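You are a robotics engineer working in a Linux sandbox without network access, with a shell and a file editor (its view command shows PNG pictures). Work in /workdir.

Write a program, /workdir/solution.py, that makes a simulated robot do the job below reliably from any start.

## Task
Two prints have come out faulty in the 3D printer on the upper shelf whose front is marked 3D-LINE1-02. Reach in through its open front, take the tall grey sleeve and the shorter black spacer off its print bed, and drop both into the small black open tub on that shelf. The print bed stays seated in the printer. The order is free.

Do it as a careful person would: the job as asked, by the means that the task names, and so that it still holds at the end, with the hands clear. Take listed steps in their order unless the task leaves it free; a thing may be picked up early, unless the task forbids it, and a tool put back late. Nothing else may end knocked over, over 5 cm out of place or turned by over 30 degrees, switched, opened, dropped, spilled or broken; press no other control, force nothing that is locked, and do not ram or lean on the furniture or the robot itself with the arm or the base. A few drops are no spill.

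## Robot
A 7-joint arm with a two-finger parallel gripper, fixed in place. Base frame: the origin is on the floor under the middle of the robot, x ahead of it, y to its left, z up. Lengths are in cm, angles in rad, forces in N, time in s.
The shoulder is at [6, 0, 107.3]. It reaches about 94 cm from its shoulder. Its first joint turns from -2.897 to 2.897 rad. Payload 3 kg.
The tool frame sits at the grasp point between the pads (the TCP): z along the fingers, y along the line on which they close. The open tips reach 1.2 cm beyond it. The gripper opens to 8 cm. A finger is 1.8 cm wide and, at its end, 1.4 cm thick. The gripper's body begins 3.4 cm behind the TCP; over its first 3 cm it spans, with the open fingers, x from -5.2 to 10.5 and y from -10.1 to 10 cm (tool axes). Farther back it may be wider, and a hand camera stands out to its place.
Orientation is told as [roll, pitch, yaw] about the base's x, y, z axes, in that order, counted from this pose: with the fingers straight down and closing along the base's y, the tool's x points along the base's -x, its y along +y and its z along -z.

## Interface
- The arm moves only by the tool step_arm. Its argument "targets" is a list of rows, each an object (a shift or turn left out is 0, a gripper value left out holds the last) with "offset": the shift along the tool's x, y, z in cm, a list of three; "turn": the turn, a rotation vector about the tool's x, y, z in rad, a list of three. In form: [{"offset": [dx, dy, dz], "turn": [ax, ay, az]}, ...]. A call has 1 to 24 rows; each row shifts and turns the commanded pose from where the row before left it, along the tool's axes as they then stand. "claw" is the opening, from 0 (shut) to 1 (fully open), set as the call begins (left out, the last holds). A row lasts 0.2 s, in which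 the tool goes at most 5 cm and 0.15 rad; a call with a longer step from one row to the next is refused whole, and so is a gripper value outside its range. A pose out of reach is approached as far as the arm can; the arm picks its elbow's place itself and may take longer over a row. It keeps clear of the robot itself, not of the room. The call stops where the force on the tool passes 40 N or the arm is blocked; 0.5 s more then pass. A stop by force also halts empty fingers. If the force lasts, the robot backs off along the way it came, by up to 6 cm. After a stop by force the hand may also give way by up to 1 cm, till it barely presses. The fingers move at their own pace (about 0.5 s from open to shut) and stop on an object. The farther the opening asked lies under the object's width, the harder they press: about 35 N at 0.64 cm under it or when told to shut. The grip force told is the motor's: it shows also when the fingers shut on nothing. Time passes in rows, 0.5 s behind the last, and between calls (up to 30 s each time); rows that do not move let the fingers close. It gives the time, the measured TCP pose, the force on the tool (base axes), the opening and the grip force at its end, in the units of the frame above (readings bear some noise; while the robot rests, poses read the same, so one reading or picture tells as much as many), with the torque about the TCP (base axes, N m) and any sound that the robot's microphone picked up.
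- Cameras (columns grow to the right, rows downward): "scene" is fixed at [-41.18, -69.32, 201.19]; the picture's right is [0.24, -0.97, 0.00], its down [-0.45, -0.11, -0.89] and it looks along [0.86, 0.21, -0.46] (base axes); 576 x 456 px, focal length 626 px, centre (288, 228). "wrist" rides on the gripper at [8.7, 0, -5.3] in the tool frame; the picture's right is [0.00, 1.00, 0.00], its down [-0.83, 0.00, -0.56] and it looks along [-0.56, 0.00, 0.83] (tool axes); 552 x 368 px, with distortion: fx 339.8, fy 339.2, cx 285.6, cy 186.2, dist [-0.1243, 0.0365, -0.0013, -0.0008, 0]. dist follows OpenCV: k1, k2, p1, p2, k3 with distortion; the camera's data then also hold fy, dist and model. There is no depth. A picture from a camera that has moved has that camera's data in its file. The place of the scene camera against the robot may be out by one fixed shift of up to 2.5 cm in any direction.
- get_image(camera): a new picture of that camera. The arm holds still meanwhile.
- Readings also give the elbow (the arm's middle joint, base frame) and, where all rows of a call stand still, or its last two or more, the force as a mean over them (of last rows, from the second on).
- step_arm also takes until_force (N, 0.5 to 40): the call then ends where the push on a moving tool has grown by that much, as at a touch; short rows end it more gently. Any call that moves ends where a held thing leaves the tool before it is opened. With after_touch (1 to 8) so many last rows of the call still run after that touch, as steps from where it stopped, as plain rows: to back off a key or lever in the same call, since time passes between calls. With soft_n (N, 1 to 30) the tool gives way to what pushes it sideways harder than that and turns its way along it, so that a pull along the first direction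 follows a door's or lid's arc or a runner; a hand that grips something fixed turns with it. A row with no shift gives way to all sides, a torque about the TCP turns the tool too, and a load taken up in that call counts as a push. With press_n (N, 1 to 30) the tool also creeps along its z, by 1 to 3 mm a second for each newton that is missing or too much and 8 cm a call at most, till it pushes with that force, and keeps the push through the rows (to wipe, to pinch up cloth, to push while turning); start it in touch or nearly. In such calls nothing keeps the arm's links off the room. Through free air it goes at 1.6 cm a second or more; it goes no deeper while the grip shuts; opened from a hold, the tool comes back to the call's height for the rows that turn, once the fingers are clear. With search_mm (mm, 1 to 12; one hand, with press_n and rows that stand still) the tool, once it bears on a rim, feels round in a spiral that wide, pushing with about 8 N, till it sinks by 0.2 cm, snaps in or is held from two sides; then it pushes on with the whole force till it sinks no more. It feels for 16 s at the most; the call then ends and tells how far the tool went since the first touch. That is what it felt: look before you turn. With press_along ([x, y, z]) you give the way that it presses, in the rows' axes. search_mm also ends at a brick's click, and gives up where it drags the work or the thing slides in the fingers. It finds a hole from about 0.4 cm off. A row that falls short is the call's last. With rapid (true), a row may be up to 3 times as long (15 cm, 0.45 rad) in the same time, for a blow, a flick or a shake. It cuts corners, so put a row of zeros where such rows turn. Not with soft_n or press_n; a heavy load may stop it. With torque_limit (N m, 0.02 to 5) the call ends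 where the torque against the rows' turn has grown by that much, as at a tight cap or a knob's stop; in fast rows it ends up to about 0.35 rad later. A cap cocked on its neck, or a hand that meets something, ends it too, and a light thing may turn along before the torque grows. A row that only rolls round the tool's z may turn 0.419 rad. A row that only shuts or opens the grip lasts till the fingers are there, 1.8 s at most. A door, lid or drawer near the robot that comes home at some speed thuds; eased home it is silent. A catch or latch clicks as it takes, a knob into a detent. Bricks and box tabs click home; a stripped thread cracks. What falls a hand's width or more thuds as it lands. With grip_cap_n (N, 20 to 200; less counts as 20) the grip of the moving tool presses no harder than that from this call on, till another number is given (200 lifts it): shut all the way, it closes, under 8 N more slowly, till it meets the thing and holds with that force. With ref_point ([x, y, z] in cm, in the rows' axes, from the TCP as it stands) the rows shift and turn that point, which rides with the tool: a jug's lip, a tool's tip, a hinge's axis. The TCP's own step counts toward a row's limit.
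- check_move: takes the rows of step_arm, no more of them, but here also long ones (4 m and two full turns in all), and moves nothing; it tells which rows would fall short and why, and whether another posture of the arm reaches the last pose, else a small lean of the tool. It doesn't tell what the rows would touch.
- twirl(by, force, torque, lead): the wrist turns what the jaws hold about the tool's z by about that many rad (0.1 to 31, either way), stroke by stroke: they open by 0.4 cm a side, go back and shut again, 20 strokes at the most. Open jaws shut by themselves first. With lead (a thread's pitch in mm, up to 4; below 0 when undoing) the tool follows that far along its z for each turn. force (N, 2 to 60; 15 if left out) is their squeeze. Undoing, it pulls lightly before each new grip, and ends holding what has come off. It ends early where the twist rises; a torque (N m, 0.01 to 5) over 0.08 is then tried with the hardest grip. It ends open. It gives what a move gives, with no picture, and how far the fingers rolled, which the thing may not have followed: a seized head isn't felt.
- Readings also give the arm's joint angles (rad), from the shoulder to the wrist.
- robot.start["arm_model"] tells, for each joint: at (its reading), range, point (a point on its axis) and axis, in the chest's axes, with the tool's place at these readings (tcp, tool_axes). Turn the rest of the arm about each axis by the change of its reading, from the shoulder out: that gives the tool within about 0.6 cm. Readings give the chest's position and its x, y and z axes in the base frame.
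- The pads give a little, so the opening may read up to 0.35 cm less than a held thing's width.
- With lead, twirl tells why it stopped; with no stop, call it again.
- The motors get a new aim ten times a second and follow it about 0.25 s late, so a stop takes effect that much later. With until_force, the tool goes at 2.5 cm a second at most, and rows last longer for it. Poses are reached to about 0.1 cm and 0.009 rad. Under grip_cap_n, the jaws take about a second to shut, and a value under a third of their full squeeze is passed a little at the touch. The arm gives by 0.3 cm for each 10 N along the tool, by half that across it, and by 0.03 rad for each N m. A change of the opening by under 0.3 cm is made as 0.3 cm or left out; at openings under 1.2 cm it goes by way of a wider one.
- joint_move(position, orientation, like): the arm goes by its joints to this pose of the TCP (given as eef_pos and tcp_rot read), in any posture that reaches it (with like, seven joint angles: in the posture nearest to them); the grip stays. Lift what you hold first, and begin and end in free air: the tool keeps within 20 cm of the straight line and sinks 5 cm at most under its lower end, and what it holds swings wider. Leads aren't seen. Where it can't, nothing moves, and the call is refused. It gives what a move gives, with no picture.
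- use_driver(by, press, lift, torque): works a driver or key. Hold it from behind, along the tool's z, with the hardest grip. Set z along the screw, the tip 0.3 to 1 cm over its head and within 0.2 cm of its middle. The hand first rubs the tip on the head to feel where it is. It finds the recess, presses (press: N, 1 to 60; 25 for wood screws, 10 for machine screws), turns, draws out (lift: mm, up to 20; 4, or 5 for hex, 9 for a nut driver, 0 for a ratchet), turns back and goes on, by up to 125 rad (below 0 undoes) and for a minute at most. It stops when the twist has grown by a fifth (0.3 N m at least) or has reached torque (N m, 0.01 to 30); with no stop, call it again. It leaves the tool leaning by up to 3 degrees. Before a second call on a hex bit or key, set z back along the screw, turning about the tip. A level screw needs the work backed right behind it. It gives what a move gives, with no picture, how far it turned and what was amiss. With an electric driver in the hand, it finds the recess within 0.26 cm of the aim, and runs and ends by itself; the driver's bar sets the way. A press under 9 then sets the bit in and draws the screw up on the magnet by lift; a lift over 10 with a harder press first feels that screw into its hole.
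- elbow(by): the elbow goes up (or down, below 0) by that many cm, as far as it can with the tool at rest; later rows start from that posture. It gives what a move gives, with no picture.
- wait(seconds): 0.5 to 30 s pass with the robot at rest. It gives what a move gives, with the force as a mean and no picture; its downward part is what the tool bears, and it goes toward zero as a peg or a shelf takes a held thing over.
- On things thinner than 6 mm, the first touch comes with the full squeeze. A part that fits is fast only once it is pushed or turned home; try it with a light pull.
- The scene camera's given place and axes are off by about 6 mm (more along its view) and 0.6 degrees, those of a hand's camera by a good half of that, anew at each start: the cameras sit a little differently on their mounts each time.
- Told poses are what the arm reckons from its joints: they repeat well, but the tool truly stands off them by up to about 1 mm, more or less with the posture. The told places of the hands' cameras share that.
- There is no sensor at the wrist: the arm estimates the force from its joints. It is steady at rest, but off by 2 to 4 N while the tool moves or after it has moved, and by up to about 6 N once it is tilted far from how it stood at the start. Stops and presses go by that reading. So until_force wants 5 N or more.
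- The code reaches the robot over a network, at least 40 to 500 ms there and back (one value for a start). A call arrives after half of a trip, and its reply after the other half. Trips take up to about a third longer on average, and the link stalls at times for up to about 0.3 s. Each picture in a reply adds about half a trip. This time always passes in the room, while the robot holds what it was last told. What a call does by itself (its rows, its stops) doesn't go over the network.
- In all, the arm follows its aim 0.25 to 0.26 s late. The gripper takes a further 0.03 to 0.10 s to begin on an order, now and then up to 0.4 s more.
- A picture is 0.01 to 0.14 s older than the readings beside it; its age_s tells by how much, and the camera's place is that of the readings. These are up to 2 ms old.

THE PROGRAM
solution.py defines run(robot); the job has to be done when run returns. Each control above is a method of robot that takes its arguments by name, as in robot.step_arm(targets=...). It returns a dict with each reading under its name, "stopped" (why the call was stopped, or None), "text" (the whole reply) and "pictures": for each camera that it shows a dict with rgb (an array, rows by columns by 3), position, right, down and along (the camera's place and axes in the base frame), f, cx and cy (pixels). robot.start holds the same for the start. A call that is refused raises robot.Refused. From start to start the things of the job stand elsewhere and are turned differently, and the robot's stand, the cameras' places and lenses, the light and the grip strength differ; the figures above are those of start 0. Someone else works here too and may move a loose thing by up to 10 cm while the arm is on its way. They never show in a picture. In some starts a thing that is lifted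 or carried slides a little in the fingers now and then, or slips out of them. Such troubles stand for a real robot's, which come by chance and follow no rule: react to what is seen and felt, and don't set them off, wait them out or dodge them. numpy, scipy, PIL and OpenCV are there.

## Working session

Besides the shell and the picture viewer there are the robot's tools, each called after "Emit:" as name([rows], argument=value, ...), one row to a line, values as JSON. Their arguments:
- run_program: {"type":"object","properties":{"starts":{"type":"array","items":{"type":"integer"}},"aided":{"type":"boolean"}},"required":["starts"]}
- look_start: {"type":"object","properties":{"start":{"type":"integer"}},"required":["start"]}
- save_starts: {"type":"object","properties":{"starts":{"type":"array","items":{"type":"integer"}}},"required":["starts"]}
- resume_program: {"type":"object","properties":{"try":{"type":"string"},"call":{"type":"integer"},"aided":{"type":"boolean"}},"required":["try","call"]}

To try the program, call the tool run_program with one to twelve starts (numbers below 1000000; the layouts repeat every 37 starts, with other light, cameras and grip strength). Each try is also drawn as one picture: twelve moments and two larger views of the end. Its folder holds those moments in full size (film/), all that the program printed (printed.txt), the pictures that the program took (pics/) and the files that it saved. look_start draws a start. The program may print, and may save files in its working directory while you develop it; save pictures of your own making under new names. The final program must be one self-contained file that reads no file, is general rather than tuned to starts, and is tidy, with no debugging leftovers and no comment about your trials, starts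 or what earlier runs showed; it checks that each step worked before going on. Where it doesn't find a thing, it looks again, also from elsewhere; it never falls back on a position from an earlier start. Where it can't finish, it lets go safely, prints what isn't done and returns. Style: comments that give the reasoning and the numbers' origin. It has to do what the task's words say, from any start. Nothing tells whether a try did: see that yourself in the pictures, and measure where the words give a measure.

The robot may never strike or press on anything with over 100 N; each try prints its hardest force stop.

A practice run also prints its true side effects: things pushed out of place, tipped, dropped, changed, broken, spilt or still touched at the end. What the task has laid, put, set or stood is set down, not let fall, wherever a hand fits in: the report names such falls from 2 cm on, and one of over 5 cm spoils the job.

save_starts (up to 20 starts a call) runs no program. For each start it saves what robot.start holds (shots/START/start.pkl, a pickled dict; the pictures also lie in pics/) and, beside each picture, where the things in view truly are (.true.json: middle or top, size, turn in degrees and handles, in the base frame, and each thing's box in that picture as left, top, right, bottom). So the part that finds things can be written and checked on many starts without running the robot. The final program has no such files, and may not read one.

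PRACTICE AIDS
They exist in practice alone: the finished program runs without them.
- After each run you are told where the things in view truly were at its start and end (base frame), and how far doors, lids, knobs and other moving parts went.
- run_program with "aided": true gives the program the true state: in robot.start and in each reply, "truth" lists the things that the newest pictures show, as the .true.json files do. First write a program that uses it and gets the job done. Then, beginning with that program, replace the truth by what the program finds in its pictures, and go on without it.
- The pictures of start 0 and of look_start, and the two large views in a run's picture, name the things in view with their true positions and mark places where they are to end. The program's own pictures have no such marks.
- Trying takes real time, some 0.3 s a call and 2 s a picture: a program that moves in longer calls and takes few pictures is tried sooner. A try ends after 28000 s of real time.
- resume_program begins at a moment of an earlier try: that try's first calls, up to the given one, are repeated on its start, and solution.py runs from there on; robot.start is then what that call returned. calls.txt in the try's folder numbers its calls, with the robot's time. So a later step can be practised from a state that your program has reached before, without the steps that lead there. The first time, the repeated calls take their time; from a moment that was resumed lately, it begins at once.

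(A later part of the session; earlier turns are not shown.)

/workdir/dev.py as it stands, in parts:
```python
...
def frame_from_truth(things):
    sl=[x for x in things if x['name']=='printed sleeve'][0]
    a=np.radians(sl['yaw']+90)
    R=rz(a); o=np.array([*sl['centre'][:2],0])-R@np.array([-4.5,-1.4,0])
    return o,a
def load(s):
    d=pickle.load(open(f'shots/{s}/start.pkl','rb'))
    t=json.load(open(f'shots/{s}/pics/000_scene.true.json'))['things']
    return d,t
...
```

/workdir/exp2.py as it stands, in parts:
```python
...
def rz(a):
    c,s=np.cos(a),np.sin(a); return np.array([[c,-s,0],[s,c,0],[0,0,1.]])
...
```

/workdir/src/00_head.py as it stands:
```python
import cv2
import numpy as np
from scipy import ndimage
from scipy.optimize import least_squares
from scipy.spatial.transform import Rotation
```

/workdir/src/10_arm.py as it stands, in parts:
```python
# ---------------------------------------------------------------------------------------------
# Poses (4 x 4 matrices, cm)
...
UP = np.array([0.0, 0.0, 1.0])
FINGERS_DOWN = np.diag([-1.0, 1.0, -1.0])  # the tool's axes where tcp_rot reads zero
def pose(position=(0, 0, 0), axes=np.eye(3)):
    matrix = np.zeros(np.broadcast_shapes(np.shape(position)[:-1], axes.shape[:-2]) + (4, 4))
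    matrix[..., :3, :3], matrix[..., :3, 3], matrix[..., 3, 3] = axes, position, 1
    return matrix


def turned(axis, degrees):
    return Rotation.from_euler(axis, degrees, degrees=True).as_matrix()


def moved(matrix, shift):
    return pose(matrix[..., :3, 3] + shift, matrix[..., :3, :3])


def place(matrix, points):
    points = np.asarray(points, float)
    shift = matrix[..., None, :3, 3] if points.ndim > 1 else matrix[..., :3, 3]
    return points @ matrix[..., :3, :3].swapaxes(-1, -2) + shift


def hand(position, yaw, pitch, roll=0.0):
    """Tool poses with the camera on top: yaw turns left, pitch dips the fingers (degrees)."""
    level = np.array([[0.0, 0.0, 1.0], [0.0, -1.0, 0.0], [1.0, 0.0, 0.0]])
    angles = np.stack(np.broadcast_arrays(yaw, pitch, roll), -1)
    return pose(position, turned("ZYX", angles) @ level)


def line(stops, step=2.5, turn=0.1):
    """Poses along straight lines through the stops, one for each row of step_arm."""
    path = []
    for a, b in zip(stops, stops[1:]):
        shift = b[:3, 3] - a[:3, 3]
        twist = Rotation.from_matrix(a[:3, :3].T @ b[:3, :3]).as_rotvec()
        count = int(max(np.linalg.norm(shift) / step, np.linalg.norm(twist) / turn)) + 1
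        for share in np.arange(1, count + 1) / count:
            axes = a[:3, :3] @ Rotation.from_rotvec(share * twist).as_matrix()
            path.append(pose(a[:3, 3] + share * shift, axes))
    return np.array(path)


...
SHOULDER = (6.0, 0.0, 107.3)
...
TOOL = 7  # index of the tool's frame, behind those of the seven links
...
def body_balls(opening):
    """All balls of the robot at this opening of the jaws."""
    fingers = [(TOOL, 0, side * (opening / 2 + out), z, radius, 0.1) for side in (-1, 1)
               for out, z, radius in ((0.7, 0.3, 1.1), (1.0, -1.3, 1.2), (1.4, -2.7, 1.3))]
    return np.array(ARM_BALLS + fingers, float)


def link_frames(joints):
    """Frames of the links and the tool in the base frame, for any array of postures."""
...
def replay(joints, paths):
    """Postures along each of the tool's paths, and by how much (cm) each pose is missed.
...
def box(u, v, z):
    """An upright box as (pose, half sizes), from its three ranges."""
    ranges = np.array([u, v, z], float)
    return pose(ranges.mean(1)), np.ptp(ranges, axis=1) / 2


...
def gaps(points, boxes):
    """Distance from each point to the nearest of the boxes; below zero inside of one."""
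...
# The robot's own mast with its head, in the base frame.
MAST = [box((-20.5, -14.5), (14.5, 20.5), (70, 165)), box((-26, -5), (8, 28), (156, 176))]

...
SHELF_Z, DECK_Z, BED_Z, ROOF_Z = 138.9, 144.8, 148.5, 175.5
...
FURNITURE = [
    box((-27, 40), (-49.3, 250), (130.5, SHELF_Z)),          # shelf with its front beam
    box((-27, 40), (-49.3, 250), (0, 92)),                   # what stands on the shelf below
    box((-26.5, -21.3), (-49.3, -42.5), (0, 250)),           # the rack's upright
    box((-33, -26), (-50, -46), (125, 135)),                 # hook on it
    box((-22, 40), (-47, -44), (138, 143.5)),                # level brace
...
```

```bash
cd /workdir; python3 - <<'E'
s=open('src/10_arm.py').read()
a=s.index("def line(stops");b=s.index("# ------",a)
s=s[:a]+'''def between(a, b, count):
    """So many poses on the straight way from a to b, b included; a and b may be arrays."""
    a, b = np.broadcast_arrays(a, b)
    share = np.arange(1, count + 1)[:, None] / count
    rest = (a[..., :3, :3].swapaxes(-1, -2) @ b[..., :3, :3]).reshape(-1, 3, 3)
    twists = share * Rotation.from_matrix(rest).as_rotvec()[:, None]
    turns = Rotation.from_rotvec(twists.reshape(-1, 3)).as_matrix()
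    a, b = a[..., None, :, :], b[..., None, :, :]
    return pose(a[..., :3, 3] + share * (b - a)[..., :3, 3],
                a[..., :3, :3] @ turns.reshape(a.shape[:-3] + (count, 3, 3)))


def apart(a, b):
    """Distance (cm) and angle (rad) between two poses."""
    return (np.linalg.norm(b[:3, 3] - a[:3, 3]),
            Rotation.from_matrix(a[:3, :3].T @ b[:3, :3]).magnitude())


def chain(stops, counts):
    """Paths along straight lines through the stops, with so many poses on each leg."""
    stops = np.broadcast_arrays(*stops)
    return np.concatenate([between(*leg) for leg in zip(stops, stops[1:], counts)], -3)


def line(stops, step=2.0):
    """One path through the stops, in steps of at most that many cm and 0.04 rad for each cm."""
    legs = [apart(a, b) for a, b in zip(stops, stops[1:])]
    return chain(stops, [int(max(way, angle / 0.04) / step) + 1 for way, angle in legs])


def evolve(merit, mean, spread, rounds=8, size=120):
    """Cross-entropy search: the parameters with the highest merit, and that merit."""
    random = np.random.default_rng(0)
    mean, spread = np.array(mean, float), np.diag(np.square(spread, dtype=float))
    best = mean
    for _ in range(rounds):
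        trials = random.multivariate_normal(mean, spread, size, method="eigh")
        trials[0], trials[1] = best, mean
        merits = merit(trials)
        elite = trials[np.argsort(-merits)[:size // 8]]
        spread = 0.5 * spread + 0.5 * (elite - mean).T @ (elite - mean) / len(elite)
        best, mean = elite[0], elite.mean(0)
    return best, merits.max()


'''+s[b:]
open('src/10_arm.py','w').write(s)
E
cat > src/20_move.py <<'E'


class Trouble(Exception):
    """A step did not work out; the text tells what was seen or felt."""


class Arm:
    """Moves the robot, with all poses given in the printer's frame."""

    def __init__(self, robot):
        self.robot = robot
        self.reading = robot.start
        self.limits = np.array(robot.start["arm_model"]["range"], float)
        self.printer = np.eye(4)  # the printer's frame in the base frame
        self.opening = 8.0        # of the jaws, cm
        self.load = []            # balls (x, y, z, radius) round what the jaws hold
        self.things = []          # boxes round the loose things

    @property
    def joints(self):
        return np.array(self.reading["joint angles"], float)

    @property
    def tool_in_base(self):
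        axes = Rotation.from_euler("xyz", self.reading["tcp_rot"]).as_matrix() @ FINGERS_DOWN
        return pose(self.reading["eef_pos"], axes)

    @property
    def tool(self):
        return np.linalg.inv(self.printer) @ self.tool_in_base

    @property
    def shoulder(self):
        return place(np.linalg.inv(self.printer), SHOULDER)

    def balls(self):
        held = np.array([(TOOL, *ball, 0.1) for ball in self.load], float).reshape(-1, 6)
        return np.vstack([body_balls(self.opening), held])

    def hand_slack(self, tools):
        """Room to spare (cm) round the hand alone at these poses."""
        balls = self.balls()
        balls = balls[balls[:, 0] == TOOL]
        found = gaps(place(tools, balls[:, 1:4]), FURNITURE + self.things)
        return (found - balls[:, 4] - balls[:, 5]).min(-1)

    def foresee(self, paths, joints=None):
        """Room to spare (cm) at each pose of each path, and the postures along them.

        Nearness to a joint's stop and poses out of reach count as lack of room too.
        """
        postures, misses = replay(self.joints if joints is None else joints, self.printer @ paths)
        balls, frames = self.balls(), link_frames(postures)
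        centres = np.concatenate([place(frames[..., k, :, :], balls[balls[:, 0] == k, 1:4])
                                  for k in range(TOOL + 1)], -2)
        found = np.minimum(gaps(centres, MAST), gaps(place(np.linalg.inv(self.printer), centres),
                                                     FURNITURE + self.things))
        slack = (found - balls[:, 4] - balls[:, 5]).min(-1)
        to_stop = np.minimum(postures - self.limits[:, 0], self.limits[:, 1] - postures).min(-1)
        return np.minimum(slack, np.minimum(25 * (to_stop - 0.04), 8 - 30 * misses)), postures
E
cat > plan_test.py <<'E'
import sys,time,dev
from core import *
np.set_printoptions(suppress=True,precision=2,linewidth=200)
def survey(x):
    # x: u, yaw, pitch ; camera axis aimed at the middle of the front
    u,yaw,pitch=x.T
    return hand(np.c_[u,(u+10)*np.tan(np.radians(yaw)),153.5+0.3*pitch],yaw,pitch)
for s in map(int,sys.argv[1:]):
    d,t=dev.load(s);o,a=dev.frame_from_truth(t)
    class R: start=d
    arm=Arm(R);arm.printer=pose(o,dev.rz(a));t0=time.time()
    sh=arm.shoulder;q0=arm.joints
    bearing=lambda v:np.degrees(np.arctan2(v-sh[1],-sh[0]))
    tour=[hand((-8,8,153),0.5*bearing(8),28),hand((-8,-2,153),0.5*bearing(-2),28),hand((-15,-20,153),-40,28),hand((-13,-35,151),-55,28)]
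    S0=survey(np.array([[-29,0.5*bearing(0),15]]))[0]
    w=place(arm.printer@S0,(0,0,-12))-SHOULDER
    seed=np.array([np.arctan2(w[1],w[0]),-0.7,0,1.9,0,1.2,-3.0])
    qg=replay(seed,between(link_frames(seed)[TOOL],arm.printer@S0,15)[None])[0][0,-1]
    inv=np.linalg.inv(arm.printer)
    def paths(x):
        sh_=np.arange(1,25)[:,None]/24
        bumps=np.sin(np.pi*sh_*np.arange(1,4))/np.arange(1,4)
        q=q0+sh_*(qg-q0)+bumps@x[:,:21].reshape(-1,3,7)
        return inv@link_frames(q)[...,TOOL,:,:]
    def full(x):
        P=paths(x);T=chain([P[0,-1]]+tour,[3,2,3,3])
        return arm.foresee(np.concatenate([P,np.broadcast_to(T,(len(P),)+T.shape)],1))
    def merit(x):
        sl,q=full(x)
        return -np.square(np.maximum(5-sl[:,:24],0)).sum(1)-10*np.square(np.maximum(1.5-sl[:,24:],0)).sum(1)-20*np.square(np.diff(q[:,:24],axis=1)).sum((1,2))
    x,m=evolve(merit,np.zeros(21),np.full(21,0.35),rounds=12)
    sl,q=full(x[None])
    print(s,sh[:2],'%.0f'%m,'travel',sl[0,:24:3].round(1),'min %.1f'%sl[0,:24].min(),'tour',sl[0,24:].round(1),'q',q[0,23],'%.1fs'%(time.time()-t0),flush=True)
E
cat src/00_head.py src/10_arm.py src/20_move.py > core.py; export OMP_NUM_THREADS=1; python3 plan_test.py 0 1 3 4 5 7 8 10 12 13 14 15 > p1.txt & python3 plan_test.py 17 18 19 21 22 23 24 29 30 32 33 > p2.txt; wait; cat p1.txt p2.txt
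```

```text
0 [-72.24   7.79] -101 travel [5.  8.  6.1 5.5 5.3 5.1 5.6 7.4] min 5.0 tour [ 4.9 -0.8  0.7  0.7  0.7  0.7  0.7  0.7  1.4  2.1  3.1] q [ 0.16 -0.92 -0.51  1.91 -1.05  0.85 -2.59] 3.6s
1 [-62.27  -2.18] -97 travel [4.8 5.5 5.3 5.7 7.2 8.  8.  8. ] min 4.8 tour [ 4.9 -0.8  0.7  0.7  0.7  0.7  0.7  0.7  1.4  2.1  3.2] q [ 0.36 -1.1  -0.27  2.03 -1.18  1.17 -2.42] 3.3s
3 [-77.26  -0.62] -99 travel [4.9 5.7 5.5 6.5 7.3 8.  8.  8. ] min 4.9 tour [ 4.9 -0.8  0.7  0.7  0.7  0.7  0.7  0.7  1.4  2.1  2.4] q [ 1.03 -0.57 -0.15  1.9  -0.26  0.5  -2.96] 3.5s
4 [-45.5  18.6] -145 travel [1.  6.7 8.  8.  6.3 5.2 5.6 7.4] min 1.0 tour [ 4.8 -0.8  0.7  0.7  0.7  0.7  0.7  0.7  1.4  2.1  0.7] q [ 0.31 -1.35 -0.22  2.1  -0.56  1.07 -2.96] 3.3s
5 [-55.5 -11.4] -105 travel [4.2 5.6 6.5 6.5 6.  7.2 6.4 6.5] min 4.2 tour [ 4.9 -0.8  0.7  0.7  0.7  0.7  0.7  0.7  1.4  2.1  3.2] q [ 1.11 -1.08 -0.1   2.07 -1.06  1.21 -2.36] 3.0s
7 [-62.2   17.83] -109 travel [3.2 8.  8.  7.2 5.8 6.8 8.  6.5] min 3.2 tour [ 4.9 -0.8  0.7  0.7  0.7  0.7  0.7  0.7  1.4  2.1  2.3] q [ 0.15 -1.2  -0.4   1.99 -1.14  1.1  -2.65] 3.1s
8 [-45.5   8.6] -236 travel [1.1 3.5 3.7 2.3 3.2 4.9 6.  2.1] min 0.6 tour [ 3.8 -0.8  0.7  0.7  0.7  0.7  0.7  0.7  1.4  2.1  1. ] q [ 0.18 -1.33 -0.11  2.14 -0.31  1.03 -3.01] 3.1s
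10 [-57.25  -5.64] -105 travel [4.  8.  8.  8.  7.4 8.  8.  8. ] min 4.0 tour [ 4.9 -0.8  0.7  0.7  0.7  0.7  0.7  0.7  1.4  2.1  3.2] q [ 1.57 -1.09 -0.13  2.1  -0.85  1.01 -2.53] 3.1s
12 [-65.5 -11.4] -106 travel [2.9 8.  6.5 7.4 6.9 6.2 6.  8. ] min 2.9 tour [ 4.9 -0.8  0.7  0.7  0.7  0.7  0.7  0.7  1.4  2.1  3.2] q [ 0.84 -0.87 -0.21  2.01 -0.9   0.86 -2.47] 3.0s
13 [-77.19  -5.64] -99 travel [4.9 4.7 5.5 6.6 6.2 7.  8.  8. ] min 4.7 tour [ 4.9 -0.8  0.7  0.7  0.7  0.7  0.7  0.7  1.4  2.1  3.2] q [ 1.13 -0.56 -0.16  1.89 -0.39  0.52 -2.84] 3.1s
14 [-70.5   3.6] -97 travel [4.8 5.  5.9 7.2 8.  8.  8.  8. ] min 4.8 tour [ 4.9 -0.8  0.7  0.7  0.7  0.7  0.7  0.7  1.4  2.1  1.6] q [ 0.61 -0.83 -0.36  1.98 -0.73  0.69 -2.71] 3.1s
15 [-55.5  -1.4] -120 travel [1.8 4.4 7.4 6.  6.4 6.8 6.6 7.4] min 1.8 tour [ 4.9 -0.8  0.7  0.7  0.7  0.7  0.7  0.7  1.4  2.1  3.2] q [ 0.39 -1.13 -0.08  2.15 -0.47  0.86 -2.8 ] 3.1s
17 [-67.29  -5.64] -100 travel [4.6 4.8 6.9 7.9 6.1 5.9 6.8 6.9] min 4.6 tour [ 4.9 -0.8  0.7  0.7  0.7  0.7  0.7  0.7  1.4  2.1  3.2] q [ 1.15 -0.82 -0.11  2.05 -0.44  0.64 -2.79] 3.6s
18 [-47.21  -5.64] -127 travel [1.6 7.1 8.  6.1 7.  7.8 4.5 5.2] min 1.6 tour [ 2.3 -0.8  0.7  0.7  0.7  0.7  0.7  0.7  1.4  2.1  3.2] q [ 2.03 -1.23  0.04  2.07 -1.1   1.51 -2.35] 3.3s
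19 [-45.5 -21.4] -247 travel [3.4 3.7 3.5 3.9 4.  3.9 4.  2.8] min -3.1 tour [ 0.9 -0.8  0.7  0.7  0.7  0.7  0.7  0.7  1.4  2.1  2.7] q [ 0.78 -1.1   0.16  2.08 -0.64  1.09 -2.46] 3.3s
21 [-52.23 -10.66] -133 travel [2.3 8.  8.  7.5 7.3 8.  7.4 4.5] min 1.0 tour [ 2.6 -0.8  0.7  0.7  0.7  0.7  0.7  0.7  1.4  2.1  3.2] q [ 1.86 -1.13 -0.04  2.08 -1.    1.24 -2.38] 3.5s
22 [-47.28  14.37] -110 travel [4.7 5.4 6.3 5.4 4.9 4.7 5.6 7.3] min 3.8 tour [ 2.5 -0.8  0.7  0.7  0.7  0.7  0.7  0.7  1.4  2.1  0.6] q [ 0.54 -1.23 -0.15  2.14  0.13  0.94 -3.39] 3.2s
23 [-75.5   3.6] -98 travel [4.8 6.  5.  8.  8.  8.  8.  8. ] min 4.8 tour [ 4.9 -0.8  0.7  0.7  0.7  0.7  0.7  0.7  1.4  2.1  1.2] q [ 0.49 -0.66 -0.35  1.92 -0.54  0.57 -2.83] 3.2s
24 [-65.5   8.6] -98 travel [4.2 5.6 7.6 8.  8.  8.  8.  8. ] min 4.2 tour [ 4.9 -0.8  0.7  0.7  0.7  0.7  0.7  0.7  1.4  2.1  3.2] q [ 0.96 -1.09 -0.39  2.   -1.11  1.02 -2.56] 3.1s
29 [-72.24  -0.69] -98 travel [5.8 5.8 5.7 6.2 8.  8.  8.  8. ] min 5.7 tour [ 4.9 -0.8  0.7  0.7  0.7  0.7  0.7  0.7  1.4  2.1  2.9] q [ 1.08 -0.71 -0.16  1.99 -0.35  0.56 -2.9 ] 3.2s
30 [-55.5   8.6] -105 travel [3.2 8.  8.  8.  8.  8.  8.  8. ] min 3.2 tour [ 4.9 -0.8  0.7  0.7  0.7  0.7  0.7  0.7  1.4  2.1  2.8] q [ 1.11 -1.29 -0.19  2.06 -1.19  1.35 -2.51] 3.0s
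32 [-67.22 -17.17] -98 travel [4.8 5.6 5.9 6.2 6.3 6.3 6.3 5.4] min 4.0 tour [ 4.9 -0.8  0.7  0.7  0.7  0.7  0.7  0.7  1.4  2.1  3.2] q [ 0.19 -0.78 -0.24  1.95 -0.99  0.88 -2.38] 3.3s
33 [-50.5  13.6] -131 travel [1.8 7.7 7.5 6.6 5.4 6.2 6.6 8. ] min 1.8 tour [ 4.9 -0.8  0.7  0.7  0.7  0.7  0.7  0.7  1.4  2.1  1.1] q [ 0.35 -1.26 -0.21  2.12 -0.55  0.98 -2.91] 3.1s
```

```bash
cd /workdir; cat >> src/20_move.py <<'E'

    def command(self, **order):
        self.reading = self.robot.step_arm(**order)
        return self.reading

    def follow(self, path, guard=None):
        """Run along a path. With a guard (N) the tool goes slowly and stops at such a push."""
        for first in range(0, len(path), 24):
            poses = np.concatenate([self.tool[None], path[first:first + 24]])
            steps = np.linalg.inv(poses[:-1]) @ poses[1:]
            rows = [{"offset": step[:3, 3].tolist(),
                     "turn": Rotation.from_matrix(step[:3, :3]).as_rotvec().tolist()}
                    for step in steps]
            self.command(targets=rows, **({"until_force": guard} if guard else {}))
            way, angle = apart(self.tool, poses[-1])
            if self.reading["stopped"] or way > 0.8 or angle > 0.05:
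                raise Trouble(f"the move ended early ({self.reading['stopped'] or 'fell short'})")

    def set_jaws(self, opening):
        """Open or shut the jaws; the still rows outlast their half second and the order's delay."""
        self.command(targets=[{}] * 4, claw=opening / 8)
        self.opening = max(opening, self.reading["grip_width"])
        return self.reading["grip_width"]

    def route(self, goal, room=1.5):
        """Stops of a clear way to the goal: straight if that keeps the room (cm) to spare.

        Otherwise two stops on the way are shifted and turned till it does. Near its ends a
        way can't have more room than the ends themselves have.
        """
        start = self.tool
        thirds = between(start, goal, 3)[:2]
        way, angle = apart(start, goal)
        count = int(np.clip(max(way / 4.5, angle / 0.25), 1, 9)) + 1
        share = np.arange(1, 3 * count + 1) / (3 * count)
        ends = self.hand_slack(np.array([start, goal]))
        wanted = np.minimum(room, np.minimum(ends[0] + 0.25 * way * share,
                                             ends[1] + 0.25 * way * (1 - share)))

        def stops(changes):
            changes = changes.reshape(-1, 6)
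            turns = Rotation.from_rotvec(changes[:, 3:] / 25).as_matrix().reshape(-1, 2, 3, 3)
            vias = pose(thirds[:, :3, 3] + changes[:, :3].reshape(-1, 2, 3),
                        turns @ thirds[:, :3, :3])
            return [start, vias[:, 0], vias[:, 1], goal]

        def slack(changes):
            return self.foresee(chain(stops(changes), [count] * 3))[0]

        def merit(changes):
            lack = np.maximum(wanted - slack(changes), 0)
            return -np.square(lack).sum(1) - 0.004 * np.square(changes).sum(1)

        best = np.zeros((1, 12))
        if (wanted - slack(best)).max() > 0.2:
            best = evolve(merit, best[0], np.full(12, 2.5))[0][None]
            if slack(best).min() < min(ends[0], 0) - 0.3:
                raise Trouble("there is no clear way for the arm")
        return [start] + [via[0] for via in stops(best)[1:3]] + [goal]

    def go(self, goal, step=2.0, guard=None):
        self.follow(line(self.route(goal), step), guard)

    def bearing(self, point):
        """Direction from the shoulder to a point, in degrees."""
        u, v = np.subtract(point[:2], self.shoulder[:2])
        return np.degrees(np.arctan2(v, u))

    def unfold(self):
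        """Go from any posture to a pose that overlooks the printer, with the camera on top.

        The hand has to roll by half a turn, so the way is drawn in joint space: a straight line
        with three sine waves laid over each joint. The printer's place is known only to about
        4 cm so far, so that much room is sought. The way also decides where the elbow stays,
        so a round trip to the bed and the tub counts toward its merit.
        """
        start, to_printer = self.joints, np.linalg.inv(self.printer)
        share = np.arange(1, 25)[:, None] / 24
        waves = np.sin(np.pi * share * [1, 2, 3]) / [1, 2, 3]
        trip = [hand((-21, 4, 154), self.bearing((0, 4)) / 2, 25),
                hand((-8, 8, 153), self.bearing((0, 8)) / 2, 28),
                hand((-15, -20, 153), -40, 28), hand((-13, -35, 151), -55, 28)]

        def paths(trials):
            u, yaw, pitch = np.clip(trials[:, :3], (-34, -35, 8), (-25, 35, 25)).T
            goals = hand(np.c_[u, (u + 10) * np.tan(np.radians(yaw)), 153 + 0.3 * pitch], yaw, pitch)
            # Elbow up, facing the goal, and the last joint half a turn round, as its range allows.
            ahead = place(self.printer @ goals, (0, 0, -12)) - SHOULDER
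            ends = np.tile([0, -0.8, 0, 2.0, 0, 1.2, -3.0], (len(trials), 1))
            ends[:, 0] = np.arctan2(ahead[:, 1], ahead[:, 0])
            ends = replay(ends, between(link_frames(ends)[:, TOOL], self.printer @ goals, 10))[0]
            postures = start + share * (ends[:, -1:] - start) + waves @ trials[:, 3:].reshape(-1, 3, 7)
            return to_printer @ link_frames(postures)[:, :, TOOL]

        def merit(trials):
            way = paths(trials)
            slack, postures = self.foresee(np.hstack([way, chain([way[:, -1]] + trip, [2, 2, 4, 2])]))
            return -(np.square(np.maximum(4.5 - slack[:, :24], 0)).sum(1)
                     + 10 * np.square(np.maximum(1.0 - slack, 0)).sum(1)
                     + 20 * np.square(np.diff(postures[:, :24], axis=1)).sum((1, 2)))

        best = evolve(merit, np.r_[-29, self.bearing((0, 0)) / 2, 15, np.zeros(21)],
                      np.r_[3, 12, 5, np.full(21, 0.35)], rounds=16, size=160)[0]
        way = paths(best[None])[0]
        if self.foresee(way[None])[0][0, 3:].min() < -1:
            raise Trouble("there is no clear way to the printer's front")
        self.follow(line([self.tool, *way], step=3.0))
E
sed -i 's/box((-26, -5), (8, 28), (156, 176))/box((-24, -7), (10.5, 25), (154, 167))/' src/10_arm.py
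cat > src/40_plan.py <<'E'


# ---------------------------------------------------------------------------------------------
# The loose things, and where the hand takes and leaves them
# ---------------------------------------------------------------------------------------------

# A print is a tube with a wider foot ring. Its frame is at its middle, z pointing to the top.
Kind = namedtuple("Kind", "name length radius foot_radius")
SLEEVE = Kind("grey sleeve", 6.4, 1.2, 1.5)
SPACER = Kind("black spacer", 4.0, 0.95, 1.25)

TUB_HALF = np.array([3.1, 4.5])  # outside, at the rim; the tub's frame is on the floor under it
TUB_WALL = 0.2
RIM_Z = 146.7


def print_box(kind, frame):
    return frame, np.array([kind.foot_radius, kind.foot_radius, kind.length / 2])


def tub_boxes(tub):
    """The tub's four walls."""
    (x, y), z = TUB_HALF, (SHELF_Z, RIM_Z)
    walls = [box((side * x, side * (x - TUB_WALL)), (-y, y), z) for side in (-1, 1)]
    walls += [box((-x, x), (side * y, side * (y - TUB_WALL)), z) for side in (-1, 1)]
    return [(tub @ frame, half) for frame, half in walls]


def print_balls(kind, frame):
    """Balls inside a print's outline, along its axis."""
    reach = kind.length / 2 - kind.radius
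    centres = place(frame, np.linspace(-reach, reach, 4)[:, None] * UP)
    return [(*centre, kind.radius) for centre in centres]


def plan_grip(arm, kind, frame):
    """Poses before and at the grip of a standing print.

    The hand comes in level, as the roof leaves the camera only about 2 cm. A dip near 28 degrees
    keeps the gripper's body off the bed and the wrist under the roof.
    """
    spot = place(frame, (0, 0, 0.7 if kind is SLEEVE else 0.5))

    def poses(trials):
        yaw, pitch = trials.T
        grips = hand(spot, yaw, pitch)
        back = -7 * np.c_[np.cos(np.radians(yaw)), np.sin(np.radians(yaw)), 0 * yaw]
        return moved(grips, back), grips

    def slack(trials):
        ready, grips = poses(trials)
        return arm.foresee(chain([arm.tool, ready, grips], [4, 4]))[0][:, 3:]

    def merit(trials):
        return (-np.square(np.maximum(1.2 - slack(trials), 0)).sum(1)
                - np.square((trials - wish) / (40, 15)).sum(1))

    wish = np.array([arm.bearing(spot) / 2, 28])
    best = evolve(merit, wish, (15, 6), rounds=5, size=64)[0][None]
    if slack(best).min() < -0.3:
        raise Trouble(f"the hand can't get round the {kind.name}")
    return [stop[0] for stop in poses(best)]


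def plan_release(arm, kind, held, tub, taken=()):
    """Tool pose from which the held print falls into the tub, with the hand clear all round."""
    axis = place(held, np.array([-0.5, 0, 0.5])[:, None] * kind.length * UP)
    radii = np.array([kind.foot_radius, kind.radius, 0])

    def measures(trials):
        tools = hand(trials[:, :3], *trials[:, 3:].T)
        slack = arm.foresee(between(arm.tool, tools, 6))[0][:, -1]
        points = place(np.linalg.inv(tub) @ tools, axis)
        margin = ((TUB_HALF - TUB_WALL - np.abs(points[..., :2])).min(-1) - radii).min(-1)
        return slack, margin, points

    def merit(trials):
        slack, margin, points = measures(trials)
        lean = np.linalg.norm(points[:, 2, :2] - points[:, 0, :2], axis=1) / kind.length
        value = (np.minimum(np.minimum(slack + 0.7, margin), 1.2) + 0.1 * np.minimum(slack, 1.5)
                 + 0.1 * margin - 0.1 * (points[:, 0, 2] - SHELF_Z) - lean ** 2)
        for spot in taken:
            value -= 0.15 * np.maximum(3 - np.linalg.norm(points[:, 0, :2] - spot, axis=1), 0)
        return value

    found = [evolve(merit, (*tub[:2, 3], RIM_Z + 3, yaw, 28, 0), (1, 1, 1, 12, 10, 10), rounds=10)
             for yaw in (-35, -65)]
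    best = max(found, key=lambda result: result[1])[0]
    slack, margin, points = measures(best[None])
    print("release", np.round(best, 1), slack, margin, points[0, 0])
    if slack[0] < -0.3 or margin[0] < 0.5:
        raise Trouble("the hand can't get over the tub")
    return hand(best[:3], *best[3:]), points[0, 0, :2]
E
sed -i '1i from collections import namedtuple\n' src/00_head.py
cat > job0.py <<'E'

import pickle
np.set_printoptions(suppress=True,precision=2,linewidth=200)
def run(robot):
    T=lambda r: r['truth'] if isinstance(r['truth'],list) else r['truth']['things']
    sl=[x for x in T(robot.start) if x['name']=='printed sleeve'][0]
    Rz=turned('z',sl['yaw']+90);W=pose(np.array([*sl['centre'][:2],0])-Rz@[-4.5,-1.4,0],Rz);inv=np.linalg.inv(W)
    arm=Arm(robot);arm.printer=W;log=[];K={}
    def note(r):
        for x in T(r):
            p=place(inv,x['centre'])
            if x['name']=='purge tub':k='tub';f=pose((p[0],p[1],0),turned('z',x['yaw']-sl['yaw']-90))
            elif x['name']=='printed sleeve':k=SLEEVE;f=pose(p)
            elif x['name']=='printed spacer' and p[1]<34:k=SPACER;f=pose(p)
            else:continue
            if k in K and np.linalg.norm(K[k][:3,3]-f[:3,3])>0.2: print('   MOVED',x['name'],K[k][:3,3],'->',p,'tilt',x['tilt'],'yaw',x['yaw'],'t',arm.reading['clock'])
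            K[k]=f
    note(robot.start)
    def look(tag,cam='wrist'):
        r=robot.get_image(camera=cam);note(r)
        log.append(dict(tag=tag,cam=r['pictures'][cam],truth=T(r),W=W,reading={k:v for k,v in arm.reading.items() if k not in('pictures','truth')}));pickle.dump(log,open('log.pkl','wb'))
    left=[SPACER,SLEEVE]
    def world(skip=None): arm.things=tub_boxes(K['tub'])+[print_box(k,K[k]) for k in left if k is not skip]
    try:
        world();arm.unfold();look('survey')
        arm.go(hand((-26,-21,157),-35,20));look('tub1')
        arm.go(hand((-21,-29,158),-50,28));look('tub2')
        taken=[]
        for kind in list(left):
            arm.go(hand((-21,2,154),arm.bearing((0,0))/2,18));look('bed');world()
            arm.set_jaws(7)
            for k in range(3):
                world(kind);ready,grip=plan_grip(arm,kind,K[kind]);was=K[kind];world()
                arm.go(ready);look('ready')
                if np.allclose(was,K[kind],atol=0.2):break
            world(kind);arm.follow(line([arm.tool,grip],1.0),guard=12);look('at')
            w=arm.set_jaws(0);print(kind.name,'width',w,arm.reading['finger_force'],arm.reading['force'],arm.reading['clock'])
            held=np.linalg.inv(arm.tool)@K[kind];left.remove(kind)
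            arm.follow(line([arm.tool,moved(arm.tool,1.2*UP)],0.5),guard=15);print('lifted',arm.reading['force'],arm.reading['grip_width']);look('lifted')
            arm.load=print_balls(kind,held)
            for k in range(3):
                world();rel,spot=plan_release(arm,kind,held,K['tub'],taken);was=K['tub']
                h=rel[:3,2]*[1,1,0];pre=moved(rel,-6*h/np.linalg.norm(h));pre[2,3]=max(rel[2,3]+2,RIM_Z+1+kind.length/2+0.7)
                if k==0: arm.go(hand((-12,-14,arm.tool[2,3]),-20,28))
                arm.go(pre);look('pre')
                if np.allclose(was,K['tub'],atol=0.2):break
            over=rel.copy();over[2,3]=pre[2,3]
            print('slack',arm.foresee(line([arm.tool,over,rel],1.0)[None])[0])
            arm.follow(line([arm.tool,over],1.0),guard=12);look('over');arm.follow(line([arm.tool,rel],1.0),guard=12);look('rel')
            print('tool err',apart(arm.tool,rel),arm.reading['force'],arm.reading['grip_width'])
            arm.set_jaws(w+1.5);arm.load=[];print(arm.reading['text'].split('elbow')[1][20:].replace('\n',' | '));look('dropped');taken.append(spot)
            arm.follow(line([arm.tool,over],1.0),guard=12);arm.set_jaws(8);look('after')
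            arm.go(pre);look('after2')
        arm.go(hand((-21,-29,158),-50,28));look('tub2')
    except Trouble as e:
        print('TROUBLE',e,arm.reading['text'].replace('\n',' | '),arm.tool[:3,3])
        robot.wait(seconds=2);look('trouble');look('trouble','scene')
E
cat src/00_head.py src/10_arm.py src/20_move.py src/40_plan.py > core.py; cat core.py job0.py > solution.py
cat > dry.py <<'E'
import sys,time,dev,os,importlib
import solution as S
from solution import *
class R:
    class Refused(Exception):pass
    def __init__(s,k):
        d,t=dev.load(k);d['truth']=t;s.start=d;s.q=np.array(d['joint angles']);s.w=8;s.t=0;s.T=link_frames(s.q)[TOOL]
        o,a=dev.frame_from_truth(t);s.a=Arm(s);s.a.printer=pose(o,dev.rz(a));s.worst=[]
    def step_arm(s,targets,claw=None,**k):
        P=[]
        for r in targets:
            assert np.linalg.norm(r.get('offset',0))<=5 and np.linalg.norm(r.get('turn',0))<=0.15
            s.T=s.T@pose(r.get('offset',[0,0,0]),Rotation.from_rotvec(r.get('turn',[0,0,0])).as_matrix());P.append(s.T)
        if claw is not None:s.w=max(8*claw,2.2)
        s.a.opening=s.w
        sl,q=s.a.foresee((np.linalg.inv(s.a.printer)@np.array(P))[None],s.q);s.q=q[0,-1];s.worst.append(sl.min());s.t+=0.2*len(P)+.7
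        T=link_frames(s.q)[TOOL]
        return {'clock':s.t,'stopped':None,'eef_pos':T[:3,3],'tcp_rot':Rotation.from_matrix(T[:3,:3]@FINGERS_DOWN).as_euler('xyz'),'joint angles':s.q,'force':0,'text':'elbow','grip_width':s.w,'finger_force':0}
    def get_image(s,camera):return {'pictures':{camera:0},'truth':s.start['truth']}
    def wait(s,**k):pass
for k in map(int,sys.argv[1:]):
    t0=time.time();r=R(k);print('=====',k);S.run(r);print('worst',np.round(r.worst,1).tolist(),r.q,'%.0fs'%(time.time()-t0),r.t)
E
export OMP_NUM_THREADS=1; python3 dry.py $(seq 0 18) > p1.txt 2>&1 & python3 dry.py $(seq 19 36) > p2.txt 2>&1; wait; head -20 p1.txt; grep -h -B1 -E "TROUBLE|Error" p1.txt p2.txt | cut -c1-200; grep -h -E "=====|^release" p1.txt p2.txt | paste -s | sed 's/=====/\n/g; s/release//g' | sed -E 's/ +/ /g' | cut -c1-220
```

```text
===== 0
black spacer width 2.2 0 0 29.8
lifted 0 2.2
release [ -8.8 -38.7 149.7 -41.8  29.1  -0.6] [0.27] [0.91] [  0.74   1.07 147.15]
slack [[  0.74   0.34   0.31   0.31 -16.36 -49.91 -38.03 -17.75   0.22]]
TROUBLE the move ended early (fell short) elbow [ -9.26 -37.08 151.01]
worst [1.4, 5.7, 5.7, 4.7, 1.8, 2.0, 4.8, 1.7, 1.0, 1.0, 0.9, 1.4, 1.4, -50.0] [ 1.5  -0.68 -2.33  0.47 -0.82  1.06 -2.91] 9s 39.4
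===== 1
black spacer width 2.2 0 0 25.7
lifted 0 2.2
release [ -7.4 -36.2 148.2 -33.9  30.6   4.8] [0.55] [1.58] [ -0.07   1.3  145.73]
slack [[1.96 1.44 1.14 1.12 1.37 1.72 1.   0.82 0.69 0.55]]
tool err (np.float64(2.736540841804671e-05), 7.43078193055233e-07) 0 2.2

grey sleeve width 2.2 0 0 55.29999999999999
lifted 0 2.2
release [ -8.7 -38.8 149.5 -44.4  26.9   3.5] [0.54] [1.25] [  0.07  -1.55 145.62]
slack [[1.53 1.02 0.66 0.57 0.58 0.6  0.54 0.54 0.54 0.54]]
tool err (np.float64(3.5639251621895075e-05), 8.656550999334328e-07) 0 2.2

slack [[  0.74   0.34   0.31   0.31 -16.36 -49.91 -38.03 -17.75   0.22]]
TROUBLE the move ended early (fell short) elbow [ -9.26 -37.08 151.01]
--

TROUBLE there is no clear way for the arm elbow [-16.03 -34.18 151.93]
--
slack [[  1.52   1.21   1.12   0.88   0.53   0.34 -20.92   0.43   0.9    0.53]]
TROUBLE the move ended early (fell short) elbow [-14.26 -36.45 149.53]
--
slack [[  1.68   1.28   1.08   0.63   0.21  -8.46 -31.55  -4.85  -0.27  -1.29]]
TROUBLE the move ended early (fell short) elbow [-12.31 -36.81 149.91]
--
===== 19
TROUBLE there is no clear way for the arm elbow [-21. -29. 158.]
--
slack [[   0.92    0.93    1.05    1.28    1.38  -11.28 -111.58  -20.64    0.72    0.67]]
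TROUBLE the move ended early (fell short) elbow [-12.64 -38.59 148.37]
--
slack [[  0.95   0.63   0.32   0.02  -0.21 -18.68 -49.78 -20.95  -0.02  -1.26]]
TROUBLE the move ended early (fell short) elbow [-14.75 -37.91 150.19]
--

TROUBLE there is no clear way for the arm elbow [ -9.15 -39.65 151.8 ]

 0	 [ -8.8 -38.7 149.7 -41.8 29.1 -0.6] [0.27] [0.91] [ 0.74 1.07 147.15]	
 1	 [ -7.4 -36.2 148.2 -33.9 30.6 4.8] [0.55] [1.58] [ -0.07 1.3 145.73]	 [ -8.7 -38.8 149.5 -44.4 26.9 3.5] [0.54] [1.25] [ 0.07 -1.55 145.62]	
 2	 [ -8.8 -37.4 148.3 -37.7 34.7 4.3] [0.52] [1.46] [ -0.19 1.54 145.86]	 [ -8.5 -40.2 150.2 -51.5 27.5 2.2] [0.52] [1.36] [ 0. -1.44 146.26]	
 3	 [-17.4 -35. 148.2 -59.3 32.3 -1.3] [0.6] [1.62] [ -0.03 -1.39 145.68]	 [-14.9 -37. 149.1 -56.7 34.1 1.7] [0.54] [1.24] [ -0.12 1.56 145.26]	
 4	 [-15.5 -38. 147.8 -58.5 37.5 3.4] [0.63] [1.45] [ -0.2 1.33 145.28]	 [-16.3 -39.8 148.7 -68.6 36.8 7.3] [0.67] [1.39] [ 0.01 -0.21 144.85]	
 5	 [ -9.2 -38.5 148.7 -44.8 31.1 8.8] [0.5] [1.48] [ -0.07 -1.57 146.21]	 [ -7.9 -38.8 150.1 -41.5 24.6 4.1] [0.51] [1.32] [ -0.08 -0.13 146.23]	
 6	 [-10.7 -36. 148. -44.1 32.9 -1.6] [0.53] [1.6] [ 0.05 1.38 145.54]	 [ -7.9 -37.3 149.5 -37.6 32.2 3.9] [0.62] [1.26] [ 0.03 -1.54 145.62]	
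 7	 [-15.8 -37.6 147.9 -66.1 37.3 -0.2] [0.56] [1.25] [ 0.36 1.8 145.41]	 [-13.4 -39.3 149. -62.2 33.9 7.5] [0.5] [1.27] [ 0.13 -1.16 145.17]	
 8	 [-12.9 -38.9 147.4 -63.2 34.7 2.9] [0.55] [1.62] [ -0.03 -0.21 144.87]	 [-11.9 -38.1 147.6 -59.1 34.7 9.4] [0.65] [1.32] [ -0.07 1.48 143.75]	
 9	 [-14. -36.7 147.7 -61.9 38.9 1.2] [0.52] [1.44] [ -0.21 -1.44 145.23]	
 10	 [-12.7 -36.9 148.1 -61. 36.6 5. ] [0.55] [1.54] [ -0.11 1.48 145.67]	 [-13.1 -39.7 149.8 -68. 29.9 2.9] [0.72] [1.3] [ -0.1 -1.45 145.91]	
 11	 [-14. -39.6 147.6 -62.5 40.5 15.5] [0.75] [1.27] [ -0.38 0.03 145.24]	 [-15.6 -39.6 149.9 -62.4 24. 8.3] [0.52] [1.2] [ -0.2 -1.39 146.01]	
 12	 [-10.2 -35.8 147.1 -37.1 37.3 -0.8] [0.68] [1.59] [ -0.06 0.29 144.64]	 [-10.6 -36.3 147.6 -38. 33.5 -11.5] [0.51] [1.33] [ 0.07 -1.02 143.76]	
 13	 [-10.6 -35.8 147.7 -45.2 33.5 2.4] [0.51] [1.35] [ 0.3 1.14 145.24]	 [ -7.7 -35.3 148.8 -38.1 33.3 -0.5] [0.65] [1.28] [ 0.12 -1.49 144.96]	
 14	 [ -9.9 -36.7 148.3 -37.3 30.3 0.7] [0.67] [1.61] [ -0.04 1.3 145.81]	 [ -8.5 -39.1 149.6 -44.5 32. 3.1] [0.51] [1.38] [ -0.02 -1.14 145.69]	
 15	 [ -9.7 -36.8 148.6 -40. 31.7 0.8] [0.84] [1.65] [ 0. -1.27 146.1 ]	 [ -7.8 -38.9 150.2 -41. 30.6 4.6] [0.5] [1.38] [ -0.02 1.4 146.28]	
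 16	 [-11.5 -37.7 147.6 -54.3 39. 8.3] [0.55] [1.62] [ -0.03 0.63 145.15]	
 17	 [-11.8 -37.1 147.7 -51.5 33.1 5.2] [0.51] [1.56] [ 0.09 -1.16 145.22]	 [-13.4 -39.3 148.9 -64.7 28.9 5.7] [0.71] [1.29] [ 0.11 1.48 145.06]	
 18	 [-14.7 -35.5 148.1 -64.5 32.3 2.2] [0.58] [1.55] [ 0.02 1.5 145.6 ]	 [-14.7 -38.8 149.3 -65.2 35.3 -0.6] [0.77] [1.31] [ -0.01 -1.43 145.39]	
 19	
 20	 [-15.2 -36.1 148.1 -70.9 30.7 4.1] [0.53] [1.58] [ -0.06 -1.47 145.56]	 [-15.8 -39.3 149.7 -67.4 31.5 3.6] [0.87] [1.3] [ 0.01 1.5 145.78]	
 21	 [-12.2 -36.9 147.9 -50.8 30.1 2.9] [0.54] [1.57] [ -0.08 1.29 145.37]	 [-13.5 -39.4 149.2 -65.1 28.4 3.9] [0.63] [1.32] [ -0.08 -1.43 145.35]	
 22	 [ -8.5 -38.6 149. -42.6 31.1 8.1] [0.53] [1.23] [ 0.42 1.43 146.47]	 [ -8.3 -39.1 149.8 -44. 26.4 3.6] [0.5] [1.2] [ -0.2 1.31 145.89]	
 23	 [-11.7 -34.4 147.5 -26.1 35.3 1.3] [0.51] [1.57] [ -0.08 1.16 144.98]	 [-11.6 -37. 149.2 -52.7 33.9 -0.4] [0.55] [1.39] [ -0.01 -1.27 145.3 ]	
 24	 [-12.4 -35.6 148.2 -46.7 31.1 -0.7] [0.56] [1.65] [ -0. -1.13 145.73]	 [-10. -37.5 149.2 -46.9 35.2 1.7] [0.7] [1.26] [ -0.1 1.44 145.34]	
 25	 [-15.6 -37.3 148.2 -56.6 31.6 1.2] [0.61] [1.63] [ 0.02 -1.19 145.69]	 [-15.4 -39.9 149.2 -69.8 36.3 6.6] [0.5] [1.3] [ 0.1 0.8 145.35]	
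 26	 [ -9.6 -36.6 148. -36.8 36.1 -4.1] [0.51] [1.44] [ 0.12 1.61 145.5 ]	 [ -7.1 -36.9 150.2 -36.4 25.8 3.6] [0.53] [1.36] [ -0.04 -1.42 146.29]	
 27	 [-13.5 -37.5 148.2 -58.9 28.6 -0. ] [0.58] [1.62] [ 0. 1.43 145.74]	 [-12.9 -39.1 149.4 -61.9 27.7 6.4] [0.57] [1.35] [ 0.05 -0.24 145.55]	
 28	 [-14.1 -39.6 147.8 -65.5 38.9 9.1] [0.61] [1.22] [ -0.43 -0.38 145.36]	
 29	 [-14.6 -36.4 146.9 -50.2 38.1 0.6] [0.54] [1.61] [ 0.04 -0.54 144.41]	 [-15.9 -37.5 147.9 -58.7 31.1 -5.5] [0.53] [1.32] [ 0.08 1.48 143.99]	
 30	 [-12.5 -36.8 148.1 -56. 33.9 2. ] [0.55] [1.56] [ 0.01 1.49 145.62]	 [-12.8 -39.8 149.6 -66.2 29.9 7. ] [0.56] [1.4] [ 0. -1.36 145.75]	
 31	 [-15.6 -38.5 147.2 -61.2 38.4 6.2] [0.62] [1.62] [ 0.03 -1.09 144.74]	 [-17.2 -40.1 148.8 -72.1 36.8 1. ] [0.57] [1.27] [ 0.13 1.17 144.98]	
 32	 [-10.1 -37.8 148.4 -47.5 34.3 5.2] [0.56] [1.46] [ 0.05 1.59 145.9 ]	 [ -9.2 -40.2 150.1 -58.6 25.7 -2.6] [0.54] [1.38] [ -0.02 -1.41 146.23]	
 33	 [-13.2 -35.3 148.1 -45.8 29.5 0.7] [0.56] [1.64] [ -0.01 1.41 145.65]	 [-12.3 -38.3 149.1 -56.7 34.8 7.7] [0.52] [1.26] [ -0.12 -1.08 145.27]	
 34	 [-11.5 -37.8 148.7 -55.9 36.8 4.9] [0.6] [1.62] [ 0.03 1.38 146.18]	 [ -8.9 -39.7 150. -49.8 32.5 -6.2] [0.39] [1.03] [ 0.35 -1.7 146.15]	
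 35	 [-14.9 -39. 147.6 -66.3 36.5 0.7] [0.52] [1.6] [ -0.05 -0.75 145.11]	 [-15.8 -38.8 148.3 -65.6 28.9 0.1] [0.59] [1.2] [ -0.12 -1.6 144.37]	
 36	 [ -9.3 -38.4 148.3 -45.7 35.7 7.8] [0.5] [1.52] [ -0.13 -0.3 145.81]	 [ -7.6 -37.7 150.1 -38.1 28.2 2.5] [0.52] [1.27] [ -0.11 1.53 146.2 ]
```

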